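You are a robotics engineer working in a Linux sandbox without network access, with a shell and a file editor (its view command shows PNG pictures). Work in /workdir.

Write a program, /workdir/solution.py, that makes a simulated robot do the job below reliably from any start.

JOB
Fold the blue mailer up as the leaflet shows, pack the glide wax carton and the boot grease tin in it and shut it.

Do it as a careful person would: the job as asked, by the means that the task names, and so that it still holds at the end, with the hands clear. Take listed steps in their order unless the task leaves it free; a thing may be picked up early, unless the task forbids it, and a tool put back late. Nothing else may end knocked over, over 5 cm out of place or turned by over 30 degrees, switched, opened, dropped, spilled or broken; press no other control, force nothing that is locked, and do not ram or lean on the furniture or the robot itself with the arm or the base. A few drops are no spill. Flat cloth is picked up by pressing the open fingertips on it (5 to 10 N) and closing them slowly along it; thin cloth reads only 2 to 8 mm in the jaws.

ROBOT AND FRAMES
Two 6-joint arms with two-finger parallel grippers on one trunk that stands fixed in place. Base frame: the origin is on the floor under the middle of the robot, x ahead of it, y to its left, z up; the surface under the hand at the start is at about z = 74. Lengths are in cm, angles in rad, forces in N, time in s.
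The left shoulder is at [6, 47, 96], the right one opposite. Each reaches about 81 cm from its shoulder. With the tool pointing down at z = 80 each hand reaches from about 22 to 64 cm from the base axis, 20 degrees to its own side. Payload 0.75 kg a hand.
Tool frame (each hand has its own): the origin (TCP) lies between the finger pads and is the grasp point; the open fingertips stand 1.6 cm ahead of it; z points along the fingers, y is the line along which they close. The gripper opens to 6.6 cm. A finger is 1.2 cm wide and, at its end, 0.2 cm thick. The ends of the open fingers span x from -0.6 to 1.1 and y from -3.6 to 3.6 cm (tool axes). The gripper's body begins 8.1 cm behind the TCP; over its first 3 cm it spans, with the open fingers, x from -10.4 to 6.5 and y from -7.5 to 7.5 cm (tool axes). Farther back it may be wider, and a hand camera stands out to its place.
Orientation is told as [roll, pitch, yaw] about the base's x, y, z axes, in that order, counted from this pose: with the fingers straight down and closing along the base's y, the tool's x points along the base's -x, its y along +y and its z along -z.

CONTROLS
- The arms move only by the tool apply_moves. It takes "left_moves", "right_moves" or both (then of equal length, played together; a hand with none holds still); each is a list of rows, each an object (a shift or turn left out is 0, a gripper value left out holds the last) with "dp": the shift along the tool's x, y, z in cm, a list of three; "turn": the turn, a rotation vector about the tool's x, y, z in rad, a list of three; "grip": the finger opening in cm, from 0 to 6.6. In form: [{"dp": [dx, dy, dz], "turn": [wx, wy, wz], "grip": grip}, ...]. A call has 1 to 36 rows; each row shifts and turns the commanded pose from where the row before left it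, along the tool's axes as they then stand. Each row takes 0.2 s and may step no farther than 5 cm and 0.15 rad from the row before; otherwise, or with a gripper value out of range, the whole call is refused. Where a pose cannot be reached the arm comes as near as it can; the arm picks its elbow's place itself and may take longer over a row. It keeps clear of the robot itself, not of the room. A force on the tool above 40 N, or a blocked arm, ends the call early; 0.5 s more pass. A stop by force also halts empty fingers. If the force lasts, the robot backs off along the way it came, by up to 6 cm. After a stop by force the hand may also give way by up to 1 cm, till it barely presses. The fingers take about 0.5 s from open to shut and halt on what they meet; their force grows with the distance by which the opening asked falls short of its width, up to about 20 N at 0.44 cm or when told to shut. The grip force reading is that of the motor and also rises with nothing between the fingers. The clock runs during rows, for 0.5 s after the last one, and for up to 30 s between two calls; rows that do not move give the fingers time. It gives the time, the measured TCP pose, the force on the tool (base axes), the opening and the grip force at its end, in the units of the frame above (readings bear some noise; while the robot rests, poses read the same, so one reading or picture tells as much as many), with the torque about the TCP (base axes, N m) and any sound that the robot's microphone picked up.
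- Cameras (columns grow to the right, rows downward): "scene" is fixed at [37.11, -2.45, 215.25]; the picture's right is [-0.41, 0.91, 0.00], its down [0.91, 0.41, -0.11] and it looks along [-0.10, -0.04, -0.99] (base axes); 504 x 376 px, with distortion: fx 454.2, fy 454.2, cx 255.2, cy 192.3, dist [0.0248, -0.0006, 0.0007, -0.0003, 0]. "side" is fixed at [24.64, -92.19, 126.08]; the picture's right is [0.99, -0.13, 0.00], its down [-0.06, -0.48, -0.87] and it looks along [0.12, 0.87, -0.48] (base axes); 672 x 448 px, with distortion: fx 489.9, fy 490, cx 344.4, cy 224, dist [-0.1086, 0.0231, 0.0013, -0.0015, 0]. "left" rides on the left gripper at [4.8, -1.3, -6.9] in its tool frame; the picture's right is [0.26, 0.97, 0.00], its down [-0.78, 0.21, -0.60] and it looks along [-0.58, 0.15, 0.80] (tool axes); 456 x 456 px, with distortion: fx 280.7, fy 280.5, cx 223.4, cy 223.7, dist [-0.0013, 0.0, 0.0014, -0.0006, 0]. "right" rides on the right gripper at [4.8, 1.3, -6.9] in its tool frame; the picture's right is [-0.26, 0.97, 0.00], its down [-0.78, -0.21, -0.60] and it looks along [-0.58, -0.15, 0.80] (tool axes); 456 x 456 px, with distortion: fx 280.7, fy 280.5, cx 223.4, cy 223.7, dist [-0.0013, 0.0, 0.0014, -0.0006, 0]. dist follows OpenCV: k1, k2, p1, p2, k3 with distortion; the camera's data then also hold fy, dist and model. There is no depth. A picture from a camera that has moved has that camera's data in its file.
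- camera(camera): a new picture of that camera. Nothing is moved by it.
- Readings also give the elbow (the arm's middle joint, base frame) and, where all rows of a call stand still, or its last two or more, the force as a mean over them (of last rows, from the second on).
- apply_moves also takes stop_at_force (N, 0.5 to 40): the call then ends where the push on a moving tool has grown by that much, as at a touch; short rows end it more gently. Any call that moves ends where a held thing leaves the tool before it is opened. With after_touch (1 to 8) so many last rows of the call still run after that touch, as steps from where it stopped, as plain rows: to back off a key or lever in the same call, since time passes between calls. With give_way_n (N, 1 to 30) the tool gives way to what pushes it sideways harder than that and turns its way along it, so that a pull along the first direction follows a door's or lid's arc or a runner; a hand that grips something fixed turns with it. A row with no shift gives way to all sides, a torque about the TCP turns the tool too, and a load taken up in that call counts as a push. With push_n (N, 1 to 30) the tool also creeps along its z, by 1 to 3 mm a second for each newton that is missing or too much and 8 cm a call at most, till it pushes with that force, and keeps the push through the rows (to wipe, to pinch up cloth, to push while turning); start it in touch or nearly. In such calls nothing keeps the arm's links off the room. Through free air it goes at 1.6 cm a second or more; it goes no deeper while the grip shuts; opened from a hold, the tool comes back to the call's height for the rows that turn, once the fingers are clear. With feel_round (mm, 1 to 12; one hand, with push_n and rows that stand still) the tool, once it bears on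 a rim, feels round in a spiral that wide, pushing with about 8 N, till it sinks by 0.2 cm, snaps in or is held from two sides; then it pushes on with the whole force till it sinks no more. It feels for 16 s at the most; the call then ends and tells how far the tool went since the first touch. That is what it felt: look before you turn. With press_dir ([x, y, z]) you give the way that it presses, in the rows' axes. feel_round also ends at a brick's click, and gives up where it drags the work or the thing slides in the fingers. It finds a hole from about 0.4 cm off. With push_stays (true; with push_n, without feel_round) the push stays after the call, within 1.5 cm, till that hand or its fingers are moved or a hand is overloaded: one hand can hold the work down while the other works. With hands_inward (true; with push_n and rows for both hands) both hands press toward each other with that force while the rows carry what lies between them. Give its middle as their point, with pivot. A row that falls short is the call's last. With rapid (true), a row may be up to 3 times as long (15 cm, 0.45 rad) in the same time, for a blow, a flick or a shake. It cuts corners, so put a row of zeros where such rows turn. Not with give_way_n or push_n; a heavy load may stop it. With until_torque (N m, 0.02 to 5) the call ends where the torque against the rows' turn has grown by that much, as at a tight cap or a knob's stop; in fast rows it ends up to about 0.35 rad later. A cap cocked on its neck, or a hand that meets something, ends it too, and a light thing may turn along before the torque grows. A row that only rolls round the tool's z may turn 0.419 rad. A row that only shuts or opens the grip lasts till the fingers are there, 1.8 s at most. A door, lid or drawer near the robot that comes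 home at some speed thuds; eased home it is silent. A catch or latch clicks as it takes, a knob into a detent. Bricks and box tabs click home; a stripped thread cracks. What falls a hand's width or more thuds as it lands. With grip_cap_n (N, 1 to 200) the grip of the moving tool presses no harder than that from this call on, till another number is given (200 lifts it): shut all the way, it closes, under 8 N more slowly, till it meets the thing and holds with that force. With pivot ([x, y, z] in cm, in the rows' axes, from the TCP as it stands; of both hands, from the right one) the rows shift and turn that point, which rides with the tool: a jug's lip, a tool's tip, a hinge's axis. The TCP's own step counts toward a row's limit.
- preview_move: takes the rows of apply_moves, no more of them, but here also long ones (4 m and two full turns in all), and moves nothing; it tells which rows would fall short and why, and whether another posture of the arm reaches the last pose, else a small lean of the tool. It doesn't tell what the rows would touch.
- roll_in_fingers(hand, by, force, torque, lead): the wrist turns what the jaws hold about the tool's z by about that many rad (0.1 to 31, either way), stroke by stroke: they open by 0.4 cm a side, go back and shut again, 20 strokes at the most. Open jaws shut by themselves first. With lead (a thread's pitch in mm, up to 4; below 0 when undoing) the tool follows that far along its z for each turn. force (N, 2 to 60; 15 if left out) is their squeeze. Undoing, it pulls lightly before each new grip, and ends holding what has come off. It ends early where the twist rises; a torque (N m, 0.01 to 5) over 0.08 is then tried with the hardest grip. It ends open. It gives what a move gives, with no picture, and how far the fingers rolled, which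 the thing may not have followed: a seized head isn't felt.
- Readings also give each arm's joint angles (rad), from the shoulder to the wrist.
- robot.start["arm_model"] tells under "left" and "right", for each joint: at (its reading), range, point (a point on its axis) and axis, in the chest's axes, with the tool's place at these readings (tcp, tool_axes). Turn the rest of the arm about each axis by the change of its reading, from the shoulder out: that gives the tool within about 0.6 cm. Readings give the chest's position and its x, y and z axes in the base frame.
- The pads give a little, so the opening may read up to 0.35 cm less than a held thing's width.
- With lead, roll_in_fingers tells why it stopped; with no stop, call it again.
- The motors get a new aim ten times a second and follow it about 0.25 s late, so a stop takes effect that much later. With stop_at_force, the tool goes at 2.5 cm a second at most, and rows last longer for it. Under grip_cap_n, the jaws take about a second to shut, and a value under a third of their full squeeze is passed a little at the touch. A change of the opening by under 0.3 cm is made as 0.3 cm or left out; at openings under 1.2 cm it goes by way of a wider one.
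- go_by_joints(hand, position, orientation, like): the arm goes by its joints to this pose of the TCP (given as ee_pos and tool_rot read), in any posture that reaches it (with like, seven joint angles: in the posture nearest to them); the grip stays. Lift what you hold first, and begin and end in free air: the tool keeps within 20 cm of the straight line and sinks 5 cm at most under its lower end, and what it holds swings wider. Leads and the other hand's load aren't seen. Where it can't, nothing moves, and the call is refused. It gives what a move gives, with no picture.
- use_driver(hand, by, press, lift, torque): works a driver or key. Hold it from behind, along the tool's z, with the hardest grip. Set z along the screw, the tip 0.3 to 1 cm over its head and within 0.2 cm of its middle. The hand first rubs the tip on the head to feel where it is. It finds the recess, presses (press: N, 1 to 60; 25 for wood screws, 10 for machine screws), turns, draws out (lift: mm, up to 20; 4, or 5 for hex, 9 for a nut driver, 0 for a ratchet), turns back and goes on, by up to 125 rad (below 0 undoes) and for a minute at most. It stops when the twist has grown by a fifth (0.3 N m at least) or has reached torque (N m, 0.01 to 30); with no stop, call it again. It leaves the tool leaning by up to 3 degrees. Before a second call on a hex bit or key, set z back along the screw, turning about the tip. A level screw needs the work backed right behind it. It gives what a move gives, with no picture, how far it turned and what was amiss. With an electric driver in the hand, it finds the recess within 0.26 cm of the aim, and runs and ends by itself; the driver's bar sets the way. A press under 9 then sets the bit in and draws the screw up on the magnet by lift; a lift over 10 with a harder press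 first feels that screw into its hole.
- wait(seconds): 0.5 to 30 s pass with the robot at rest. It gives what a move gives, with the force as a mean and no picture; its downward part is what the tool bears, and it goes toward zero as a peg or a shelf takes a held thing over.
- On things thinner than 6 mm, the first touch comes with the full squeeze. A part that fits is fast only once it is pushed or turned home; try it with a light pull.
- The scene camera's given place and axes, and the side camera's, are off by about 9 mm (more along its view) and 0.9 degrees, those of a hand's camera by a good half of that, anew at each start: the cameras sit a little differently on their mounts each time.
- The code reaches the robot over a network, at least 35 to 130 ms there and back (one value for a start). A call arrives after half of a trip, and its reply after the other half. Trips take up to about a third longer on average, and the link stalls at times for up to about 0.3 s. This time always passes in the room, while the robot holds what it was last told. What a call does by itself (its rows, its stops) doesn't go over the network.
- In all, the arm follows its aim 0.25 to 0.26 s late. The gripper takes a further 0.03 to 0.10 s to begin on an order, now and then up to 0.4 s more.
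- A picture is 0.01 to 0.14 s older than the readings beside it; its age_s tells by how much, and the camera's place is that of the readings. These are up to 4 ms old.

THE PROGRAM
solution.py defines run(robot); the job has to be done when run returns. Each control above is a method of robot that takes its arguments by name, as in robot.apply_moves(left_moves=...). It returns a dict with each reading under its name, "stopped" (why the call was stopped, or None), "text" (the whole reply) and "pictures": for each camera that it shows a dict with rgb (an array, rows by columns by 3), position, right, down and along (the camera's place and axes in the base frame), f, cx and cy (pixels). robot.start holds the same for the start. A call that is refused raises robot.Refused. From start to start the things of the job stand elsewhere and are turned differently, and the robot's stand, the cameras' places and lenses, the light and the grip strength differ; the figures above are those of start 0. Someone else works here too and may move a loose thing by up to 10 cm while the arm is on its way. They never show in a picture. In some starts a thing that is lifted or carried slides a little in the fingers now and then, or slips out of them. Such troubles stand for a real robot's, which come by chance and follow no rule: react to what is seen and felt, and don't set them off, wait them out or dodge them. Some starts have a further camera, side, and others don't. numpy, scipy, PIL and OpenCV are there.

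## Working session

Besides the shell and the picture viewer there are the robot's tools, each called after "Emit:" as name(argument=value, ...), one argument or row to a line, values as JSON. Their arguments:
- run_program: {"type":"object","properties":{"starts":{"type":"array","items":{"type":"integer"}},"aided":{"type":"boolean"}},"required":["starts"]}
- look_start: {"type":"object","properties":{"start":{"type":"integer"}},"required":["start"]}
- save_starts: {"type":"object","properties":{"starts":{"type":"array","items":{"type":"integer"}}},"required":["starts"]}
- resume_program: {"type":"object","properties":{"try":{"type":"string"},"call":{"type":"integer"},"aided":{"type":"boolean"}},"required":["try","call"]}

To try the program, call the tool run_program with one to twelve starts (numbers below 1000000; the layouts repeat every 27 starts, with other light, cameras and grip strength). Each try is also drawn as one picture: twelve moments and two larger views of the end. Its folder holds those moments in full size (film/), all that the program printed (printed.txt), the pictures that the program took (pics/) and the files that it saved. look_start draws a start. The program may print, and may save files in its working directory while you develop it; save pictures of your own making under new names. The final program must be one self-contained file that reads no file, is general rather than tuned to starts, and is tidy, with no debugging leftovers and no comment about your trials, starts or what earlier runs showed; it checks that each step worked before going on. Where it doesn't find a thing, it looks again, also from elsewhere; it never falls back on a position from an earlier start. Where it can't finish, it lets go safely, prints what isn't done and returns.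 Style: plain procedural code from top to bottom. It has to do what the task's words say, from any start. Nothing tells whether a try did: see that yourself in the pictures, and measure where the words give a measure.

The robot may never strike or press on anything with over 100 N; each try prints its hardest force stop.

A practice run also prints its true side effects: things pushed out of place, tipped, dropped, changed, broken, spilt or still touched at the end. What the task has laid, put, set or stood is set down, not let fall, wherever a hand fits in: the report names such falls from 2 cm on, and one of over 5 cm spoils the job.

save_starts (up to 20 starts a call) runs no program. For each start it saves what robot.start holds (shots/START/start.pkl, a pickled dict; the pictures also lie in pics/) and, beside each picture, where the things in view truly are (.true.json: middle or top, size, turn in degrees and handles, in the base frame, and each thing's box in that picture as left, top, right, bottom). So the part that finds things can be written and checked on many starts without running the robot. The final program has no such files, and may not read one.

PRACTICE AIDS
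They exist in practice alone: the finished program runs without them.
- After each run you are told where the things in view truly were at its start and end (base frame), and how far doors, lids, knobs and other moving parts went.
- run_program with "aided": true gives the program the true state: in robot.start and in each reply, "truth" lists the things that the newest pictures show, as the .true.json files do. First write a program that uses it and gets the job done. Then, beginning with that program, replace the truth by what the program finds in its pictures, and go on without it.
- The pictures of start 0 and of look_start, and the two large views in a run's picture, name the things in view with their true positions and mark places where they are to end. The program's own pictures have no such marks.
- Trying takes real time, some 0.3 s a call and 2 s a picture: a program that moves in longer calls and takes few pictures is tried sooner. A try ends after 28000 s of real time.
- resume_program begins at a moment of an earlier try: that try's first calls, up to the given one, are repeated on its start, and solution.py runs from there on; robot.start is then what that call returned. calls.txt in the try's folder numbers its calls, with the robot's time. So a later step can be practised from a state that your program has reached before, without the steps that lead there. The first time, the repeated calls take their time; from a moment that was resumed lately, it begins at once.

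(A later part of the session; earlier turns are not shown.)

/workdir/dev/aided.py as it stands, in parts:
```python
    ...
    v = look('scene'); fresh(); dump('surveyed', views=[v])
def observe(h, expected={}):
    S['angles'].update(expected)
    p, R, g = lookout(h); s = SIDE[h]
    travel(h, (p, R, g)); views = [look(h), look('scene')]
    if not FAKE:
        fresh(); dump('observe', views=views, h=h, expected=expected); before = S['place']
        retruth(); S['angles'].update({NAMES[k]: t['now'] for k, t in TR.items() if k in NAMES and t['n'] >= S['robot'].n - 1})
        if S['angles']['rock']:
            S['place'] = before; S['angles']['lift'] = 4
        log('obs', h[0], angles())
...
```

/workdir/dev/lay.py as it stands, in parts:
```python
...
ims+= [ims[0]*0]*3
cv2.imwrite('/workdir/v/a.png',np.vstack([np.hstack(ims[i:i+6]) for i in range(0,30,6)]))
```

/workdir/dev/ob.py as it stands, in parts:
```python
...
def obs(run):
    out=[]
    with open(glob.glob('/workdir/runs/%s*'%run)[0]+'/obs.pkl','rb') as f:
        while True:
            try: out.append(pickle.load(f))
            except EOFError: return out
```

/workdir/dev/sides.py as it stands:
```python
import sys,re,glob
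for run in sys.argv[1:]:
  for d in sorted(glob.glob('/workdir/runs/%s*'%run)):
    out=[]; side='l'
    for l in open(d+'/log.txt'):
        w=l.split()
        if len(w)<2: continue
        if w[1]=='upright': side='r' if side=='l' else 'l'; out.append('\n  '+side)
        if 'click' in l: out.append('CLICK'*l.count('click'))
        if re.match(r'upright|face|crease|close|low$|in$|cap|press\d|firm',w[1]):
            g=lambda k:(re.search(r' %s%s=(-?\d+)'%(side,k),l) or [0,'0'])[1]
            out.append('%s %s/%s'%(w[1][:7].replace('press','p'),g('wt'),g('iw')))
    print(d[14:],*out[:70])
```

Emit:
run_program(
  starts=[0,2,15,25],
  aided=true,
)

```text
start 0: the program ran to its end; ended at 1358 s after 706 calls; force stops 2, the hardest at 44 N; side effects: none; picture: runs/055_start0/film.png
truly, at the start (base frame, cm): blue mailer middle [32.4, -14.9, 74.1], turned -85.0 degrees; glide wax carton middle [29.8, 22.1, 74.9], turned -142.0 degrees; blue mailer inside top [32.8, -14.8, 74.3], turned -85.0 degrees; boot grease tin middle [33.0, -44.3, 74.9], turned -34.0 degrees; blue mailer right inner wall middle [34.1, -34.2, 74.1], turned to 0.0 degrees (shut 90.0, open 0.0); blue mailer left wall top middle [31.1, 1.1, 74.1], turned to 0.0 degrees (shut 90.0, open 0.0); blue mailer left inner wall middle [30.8, 4.5, 74.1], turned to 0.0 degrees (shut 90.0, open 0.0); blue mailer right wall top middle [33.8, -30.8, 74.1], turned to 0.0 degrees (shut 90.0, open 0.0); blue mailer left outer wall middle [31.4, -2.4, 74.1], turned to -0.0 degrees (shut 90.0, open 0.0); blue mailer left back ear middle [40.1, -2.7, 74.1], turned to 0.0 degrees (shut 90.0, open 0.0); blue mailer right outer wall middle [33.5, -27.3, 74.1], turned to -0.0 degrees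 (shut 90.0, open 0.0); blue mailer right back ear middle [42.1, -25.6, 74.1], turned to 0.0 degrees (shut 90.0, open 0.0); blue mailer left front ear middle [22.8, -4.2, 74.1], turned to -0.0 degrees (shut 90.0, open 0.0); blue mailer left lid wing middle [48.9, -2.9, 74.1], turned to 0.0 degrees (shut 90.0, open 0.0); blue mailer right front ear middle [24.8, -27.1, 74.1], turned to -0.0 degrees (shut 90.0, open 0.0); blue mailer back wall middle [41.2, -14.1, 74.1], turned to -0.0 degrees (shut 90.0, open 0.0)
truly, at the end (base frame, cm): blue mailer middle [33.9, 0.9, 74.1], turned -83.0 degrees; glide wax carton middle [33.5, 4.4, 75.2], turned -174.0 degrees; blue mailer inside top [34.2, 1.0, 74.3], turned -83.0 degrees; boot grease tin middle [33.7, -1.4, 75.2], turned -57.0 degrees; blue mailer left wall top middle [32.8, 9.9, 80.5], turned to 81.8 degrees (shut 90.0, open 0.0); blue mailer left outer wall middle [32.8, 10.2, 77.3], turned to 89.6 degrees (shut 90.0, open 0.0); blue mailer left back ear middle [35.9, 10.2, 77.1], turned to 89.5 degrees (shut 90.0, open 0.0); blue mailer left inner wall middle [32.9, 9.5, 77.4], turned to 97.4 degrees (shut 90.0, open 0.0); blue mailer left lid wing middle [33.1, 8.5, 78.0], turned to 103.3 degrees (shut 90.0, open 0.0); blue mailer left front ear middle [29.7, 9.5, 77.2], turned to 89.5 degrees (shut 90.0, open 0.0); blue mailer right wall top middle [34.9, -8.0, 80.5], turned to 82.0 degrees (shut 90.0, open 0.0); blue mailer lid middle [33.9, 0.9, 80.2], turned to 91.3 degrees (shut 90.0, open 0.0); blue mailer right front ear middle [31.7, -8.4, 77.2], turned to 89.5 degrees (shut 90.0, open 0.0); blue mailer right outer wall middle [34.9, -8.4, 77.3], turned to 89.6 degrees (shut 90.0, open 0.0); blue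 mailer right inner wall middle [34.8, -7.7, 77.4], turned to 97.3 degrees (shut 90.0, open 0.0); blue mailer back wall middle [39.4, 1.6, 77.3], turned to 91.1 degrees (shut 90.0, open 0.0)
truly, parts that move: blue mailer right inner wall turns from 90 (shut) to 0 (open) degrees: 0 at the start, -0.2 to 110.9 on the way, 97.3 at the end; blue mailer left wall top turns from 90 (shut) to 0 (open) degrees: 0 at the start, -0.1 to 99.3 on the way, 81.8 at the end; blue mailer left inner wall turns from 90 (shut) to 0 (open) degrees: 0 at the start, -0.2 to 109.2 on the way, 97.4 at the end; blue mailer right wall top turns from 90 (shut) to 0 (open) degrees: 0 at the start, -0.1 to 93.5 on the way, 82 at the end; blue mailer left outer wall turns from 90 (shut) to 0 (open) degrees: -0 at the start, -0 to 90.4 on the way, 89.6 at the end; blue mailer left back ear turns from 90 (shut) to 0 (open) degrees: 0 at the start, 0 to 155.7 on the way, 89.5 at the end; blue mailer right outer wall turns from 90 (shut) to 0 (open) degrees: -0 at the start, -0.3 to 90.4 on the way, 89.6 at the end; blue mailer right back ear turns from 90 (shut) to 0 (open) degrees: 0 at the start, 0 to 154.1 on the way, 89.5 at the end

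start 2: the program ran to its end; ended at 1331 s after 676 calls; force stops 0; side effects: none; picture: runs/055_start2/film.png
truly, at the start (base frame, cm): blue mailer middle [34.1, 10.9, 74.1], turned -52.0 degrees; glide wax carton middle [34.7, 43.2, 74.9], turned 89.0 degrees; blue mailer inside top [34.4, 11.2, 74.3], turned -52.0 degrees; boot grease tin middle [52.0, -23.3, 74.9], turned -71.0 degrees; blue mailer left lid wing middle [41.3, 30.0, 74.1], turned to 0.0 degrees (shut 90.0, open 0.0); blue mailer right front ear middle [34.5, -3.5, 74.1], turned to -0.0 degrees (shut 90.0, open 0.0); blue mailer left back ear middle [33.8, 25.3, 74.1], turned to 0.0 degrees (shut 90.0, open 0.0); blue mailer lid middle [47.8, 21.8, 74.1], turned to -0.0 degrees (shut 90.0, open 0.0); blue mailer tuck flap middle [54.3, 26.9, 74.1], turned to -0.0 degrees (shut 90.0, open 0.0); blue mailer right wall top middle [44.0, -1.6, 74.1], turned to 0.0 degrees (shut 90.0, open 0.0); blue mailer right outer wall middle [41.9, 1.1, 74.1], turned to -0.0 degrees (shut 90.0, open 0.0); blue mailer right inner wall middle [46.2, -4.3, 74.1], turned to 0.0 degrees (shut 90.0, open 0.0); blue mailer back wall middle [41.0, 16.4, 74.1], turned to -0.0 degrees (shut 90.0, open 0.0); blue mailer front wall middle [27.2, 5.5, 74.1], turned to 0.0 degrees (shut 90.0, open 0.0); blue mailer left outer wall middle [26.3, 20.7, 74.1], turned to -0.0 degrees (shut 90.0, open 0.0); blue mailer left wall top middle [24.2, 23.5, 74.1], turned to 0.0 degrees (shut 90.0, open 0.0)
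truly, at the end (base frame, cm): blue mailer middle [34.8, 0.3, 74.1], turned -85.0 degrees; glide wax carton middle [35.4, 3.7, 75.2], turned -174.0 degrees; blue mailer inside top [35.2, 0.3, 74.3], turned -85.0 degrees; boot grease tin middle [34.7, -2.6, 75.2], turned 84.0 degrees; blue mailer left wall top middle [34.0, 9.3, 80.5], turned to 82.8 degrees (shut 90.0, open 0.0); blue mailer left outer wall middle [34.0, 9.6, 77.3], turned to 89.6 degrees (shut 90.0, open 0.0); blue mailer left inner wall middle [34.1, 8.9, 77.4], turned to 96.5 degrees (shut 90.0, open 0.0); blue mailer left back ear middle [37.1, 9.5, 77.1], turned to 89.5 degrees (shut 90.0, open 0.0); blue mailer left front ear middle [30.9, 9.0, 77.2], turned to 89.5 degrees (shut 90.0, open 0.0); blue mailer left lid wing middle [34.3, 7.9, 78.0], turned to 103.3 degrees (shut 90.0, open 0.0); blue mailer right wall top middle [35.5, -8.7, 80.5], turned to 85.2 degrees (shut 90.0, open 0.0); blue mailer right outer wall middle [35.6, -9.0, 77.3], turned to 89.6 degrees (shut 90.0, open 0.0); blue mailer right front ear middle [32.4, -8.9, 77.2], turned to 89.5 degrees (shut 90.0, open 0.0); blue mailer lid middle [34.8, 0.3, 80.2], turned to 91.3 degrees (shut 90.0, open 0.0); blue mailer right inner wall middle [35.5, -8.3, 77.4], turned to 94.1 degrees (shut 90.0, open 0.0); blue mailer right back ear middle [38.6, -8.4, 77.1], turned to 89.5 degrees (shut 90.0, open 0.0)
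truly, parts that move: blue mailer left lid wing turns from 90 (shut) to 0 (open) degrees: 0 at the start, 0 to 172 on the way, 103.3 at the end; blue mailer right front ear turns from 90 (shut) to 0 (open) degrees: -0 at the start, -1.9 to 147.9 on the way, 89.5 at the end; blue mailer left back ear turns from 90 (shut) to 0 (open) degrees: 0 at the start, 0 to 168.1 on the way, 89.5 at the end; blue mailer lid turns from 90 (shut) to 0 (open) degrees: -0 at the start, -1.4 to 91.3 on the way, 91.3 at the end; blue mailer tuck flap turns from 90 (shut) to 0 (open) degrees: -0 at the start, -0 to 115.2 on the way, 88.3 at the end; blue mailer right wall top turns from 90 (shut) to 0 (open) degrees: 0 at the start, -0.1 to 99.2 on the way, 85.2 at the end; blue mailer right outer wall turns from 90 (shut) to 0 (open) degrees: -0 at the start, -0 to 90.4 on the way, 89.6 at the end; blue mailer right inner wall turns from 90 (shut) to 0 (open) degrees: 0 at the start, 0 to 109.3 on the way, 94.1 at the end

start 15: the program ran to its end; ended at 1226 s after 624 calls; force stops 0; side effects: none; picture: runs/055_start15/film.png
truly, at the start (base frame, cm): blue mailer middle [23.9, -11.8, 74.1], turned -87.0 degrees; glide wax carton middle [37.9, 14.7, 74.9], turned 82.0 degrees; blue mailer inside top [24.3, -11.8, 74.3], turned -87.0 degrees; boot grease tin middle [36.0, -32.2, 74.9], turned 59.0 degrees; blue mailer left back ear middle [32.0, 0.1, 74.1], turned to 0.0 degrees (shut 90.0, open 0.0); blue mailer right lid wing middle [41.9, -21.5, 74.1], turned to 0.0 degrees (shut 90.0, open 0.0); blue mailer left lid wing middle [40.9, -0.5, 74.1], turned to 0.0 degrees (shut 90.0, open 0.0); blue mailer right back ear middle [33.1, -22.9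, 74.1], turned to 0.0 degrees (shut 90.0, open 0.0); blue mailer right inner wall middle [24.8, -31.2, 74.1], turned to 0.0 degrees (shut 90.0, open 0.0); blue mailer left wall top middle [23.1, 4.1, 74.1], turned to 0.0 degrees (shut 90.0, open 0.0); blue mailer left outer wall middle [23.3, 0.6, 74.1], turned to -0.0 degrees (shut 90.0, open 0.0); blue mailer left inner wall middle [23.0, 7.5, 74.1], turned to 0.0 degrees (shut 90.0, open 0.0); blue mailer right wall top middle [24.7, -27.8, 74.1], turned to 0.0 degrees (shut 90.0, open 0.0); blue mailer right outer wall middle [24.5, -24.3, 74.1], turned to -0.0 degrees (shut 90.0, open 0.0); blue mailer back wall middle [32.7, -11.4, 74.1], turned to -0.0 degrees (shut 90.0, open 0.0); blue mailer lid middle [41.3, -11.0, 74.1], turned to -0.0 degrees (shut 90.0, open 0.0)
truly, at the end (base frame, cm): blue mailer middle [34.8, 0.3, 74.1], turned -88.0 degrees; glide wax carton middle [35.1, 3.8, 75.2], turned 2.0 degrees; blue mailer inside top [35.2, 0.4, 74.3], turned -88.0 degrees; boot grease tin middle [34.8, -2.8, 75.2], turned -144.0 degrees; blue mailer left wall top middle [34.5, 9.4, 80.5], turned to 84.0 degrees (shut 90.0, open 0.0); blue mailer left outer wall middle [34.5, 9.7, 77.3], turned to 89.6 degrees (shut 90.0, open 0.0); blue mailer left inner wall middle [34.5, 9.0, 77.4], turned to 95.3 degrees (shut 90.0, open 0.0); blue mailer left back ear middle [37.6, 9.5, 77.1], turned to 89.5 degrees (shut 90.0, open 0.0); blue mailer left lid wing middle [34.6, 8.0, 78.0], turned to 103.2 degrees (shut 90.0, open 0.0); blue mailer right wall top middle [35.2, -8.7, 80.5], turned to 81.4 degrees (shut 90.0, open 0.0); blue mailer lid middle [34.9, 0.3, 80.2], turned to 91.4 degrees (shut 90.0,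 open 0.0); blue mailer right outer wall middle [35.2, -9.0, 77.3], turned to 89.6 degrees (shut 90.0, open 0.0); blue mailer right inner wall middle [35.2, -8.3, 77.5], turned to 97.9 degrees (shut 90.0, open 0.0); blue mailer right back ear middle [38.3, -8.5, 77.1], turned to 89.5 degrees (shut 90.0, open 0.0); blue mailer right lid wing middle [35.3, -7.3, 78.0], turned to 103.2 degrees (shut 90.0, open 0.0); blue mailer tuck flap middle [29.5, 0.1, 77.2], turned to 88.2 degrees (shut 90.0, open 0.0)
truly, parts that move: blue mailer left back ear turns from 90 (shut) to 0 (open) degrees: 0 at the start, 0 to 163.5 on the way, 89.5 at the end; blue mailer right lid wing turns from 90 (shut) to 0 (open) degrees: 0 at the start, 0 to 172 on the way, 103.2 at the end; blue mailer left lid wing turns from 90 (shut) to 0 (open) degrees: 0 at the start, -1.5 to 172 on the way, 103.2 at the end; blue mailer right back ear turns from 90 (shut) to 0 (open) degrees: 0 at the start, 0 to 153.4 on the way, 89.5 at the end; blue mailer right inner wall turns from 90 (shut) to 0 (open) degrees: 0 at the start, -1.5 to 106.7 on the way, 97.9 at the end; blue mailer left wall top turns from 90 (shut) to 0 (open) degrees: 0 at the start, -0.1 to 98.2 on the way, 84 at the end; blue mailer left outer wall turns from 90 (shut) to 0 (open) degrees: -0 at the start, -0.4 to 90.4 on the way, 89.6 at the end; blue mailer left inner wall turns from 90 (shut) to 0 (open) degrees: 0 at the start, -0.1 to 98.9 on the way, 95.3 at the end

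start 25: the program ran to its end; ended at 1257 s after 627 calls; force stops 0; side effects: none; picture: runs/055_start25/film.png
truly, at the start (base frame, cm): blue mailer middle [22.3, -3.2, 74.1], turned -86.0 degrees; glide wax carton middle [33.2, 25.3, 74.9], turned 154.0 degrees; blue mailer inside top [22.7, -3.2, 74.3], turned -86.0 degrees; boot grease tin middle [31.9, -40.8, 74.9], turned 40.0 degrees; blue mailer left back ear middle [30.1, 8.9, 74.1], turned to 0.0 degrees (shut 90.0, open 0.0); blue mailer left lid wing middle [39.0, 8.5, 74.1], turned to 0.0 degrees (shut 90.0, open 0.0); blue mailer back wall middle [31.1, -2.6, 74.1], turned to -0.0 degrees (shut 90.0, open 0.0); blue mailer lid middle [39.7, -2.0, 74.1], turned to -0.0 degrees (shut 90.0, open 0.0); blue mailer left outer wall middle [21.4, 9.3, 74.1], turned to -0.0 degrees (shut 90.0, open 0.0); blue mailer right back ear middle [31.7, -14.1, 74.1], turned to 0.0 degrees (shut 90.0, open 0.0); blue mailer left wall top middle [21.2, 12.7, 74.1], turned to 0.0 degrees (shut 90.0, open 0.0); blue mailer right inner wall middle [23.6, -22.6, 74.1], turned to 0.0 degrees (shut 90.0, open 0.0); blue mailer right wall top middle [23.4, -19.2, 74.1], turned to 0.0 degrees (shut 90.0, open 0.0); blue mailer left inner wall middle [20.9, 16.2, 74.1], turned to 0.0 degrees (shut 90.0, open 0.0); blue mailer tuck flap middle [47.9, -1.4, 74.1], turned to -0.0 degrees (shut 90.0, open 0.0); blue mailer right lid wing middle [40.4, -12.5, 74.1], turned to 0.0 degrees (shut 90.0, open 0.0)
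truly, at the end (base frame, cm): blue mailer middle [34.8, 0.0, 74.1], turned -86.0 degrees; glide wax carton middle [34.8, 3.4, 75.2], turned 4.0 degrees; blue mailer inside top [35.2, 0.1, 74.3], turned -86.0 degrees; boot grease tin middle [35.3, -2.9, 75.2], turned 21.0 degrees; blue mailer left wall top middle [34.1, 9.0, 80.5], turned to 84.2 degrees (shut 90.0, open 0.0); blue mailer left outer wall middle [34.1, 9.3, 77.3], turned to 89.6 degrees (shut 90.0, open 0.0); blue mailer left inner wall middle [34.1, 8.6, 77.4], turned to 95.1 degrees (shut 90.0, open 0.0); blue mailer left back ear middle [37.2, 9.3, 77.1], turned to 89.5 degrees (shut 90.0, open 0.0); blue mailer left lid wing middle [34.3, 7.7, 78.0], turned to 103.2 degrees (shut 90.0, open 0.0); blue mailer right wall top middle [35.5, -9.0, 80.5], turned to 81.9 degrees (shut 90.0, open 0.0); blue mailer lid middle [34.8, 0.0, 80.2], turned to 91.5 degrees (shut 90.0, open 0.0); blue mailer right outer wall middle [35.5, -9.3, 77.3], turned to 89.6 degrees (shut 90.0, open 0.0); blue mailer right inner wall middle [35.5, -8.6, 77.4], turned to 97.3 degrees (shut 90.0, open 0.0); blue mailer right lid wing middle [35.5, -7.6, 78.0], turned to 103.2 degrees (shut 90.0, open 0.0); blue mailer right back ear middle [38.6, -8.7, 77.1], turned to 89.5 degrees (shut 90.0, open 0.0); blue mailer back wall middle [40.4, 0.5, 77.3], turned to 90.9 degrees (shut 90.0, open 0.0)
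truly, parts that move: blue mailer left back ear turns from 90 (shut) to 0 (open) degrees: 0 at the start, 0 to 157.5 on the way, 89.5 at the end; blue mailer left lid wing turns from 90 (shut) to 0 (open) degrees: 0 at the start, 0 to 172 on the way, 103.2 at the end; blue mailer back wall turns from 90 (shut) to 0 (open) degrees: -0 at the start, -0 to 91.2 on the way, 90.9 at the end; blue mailer lid turns from 90 (shut) to 0 (open) degrees: -0 at the start, -0.8 to 91.5 on the way, 91.5 at the end; blue mailer left outer wall turns from 90 (shut) to 0 (open) degrees: -0 at the start, -0 to 90.4 on the way, 89.6 at the end; blue mailer right back ear turns from 90 (shut) to 0 (open) degrees: 0 at the start, 0 to 151.4 on the way, 89.5 at the end; blue mailer left wall top turns from 90 (shut) to 0 (open) degrees: 0 at the start, 0 to 99.3 on the way, 84.2 at the end; blue mailer right inner wall turns from 90 (shut) to 0 (open) degrees: 0 at the start, 0 to 105.4 on the way, 97.3 at the end
```

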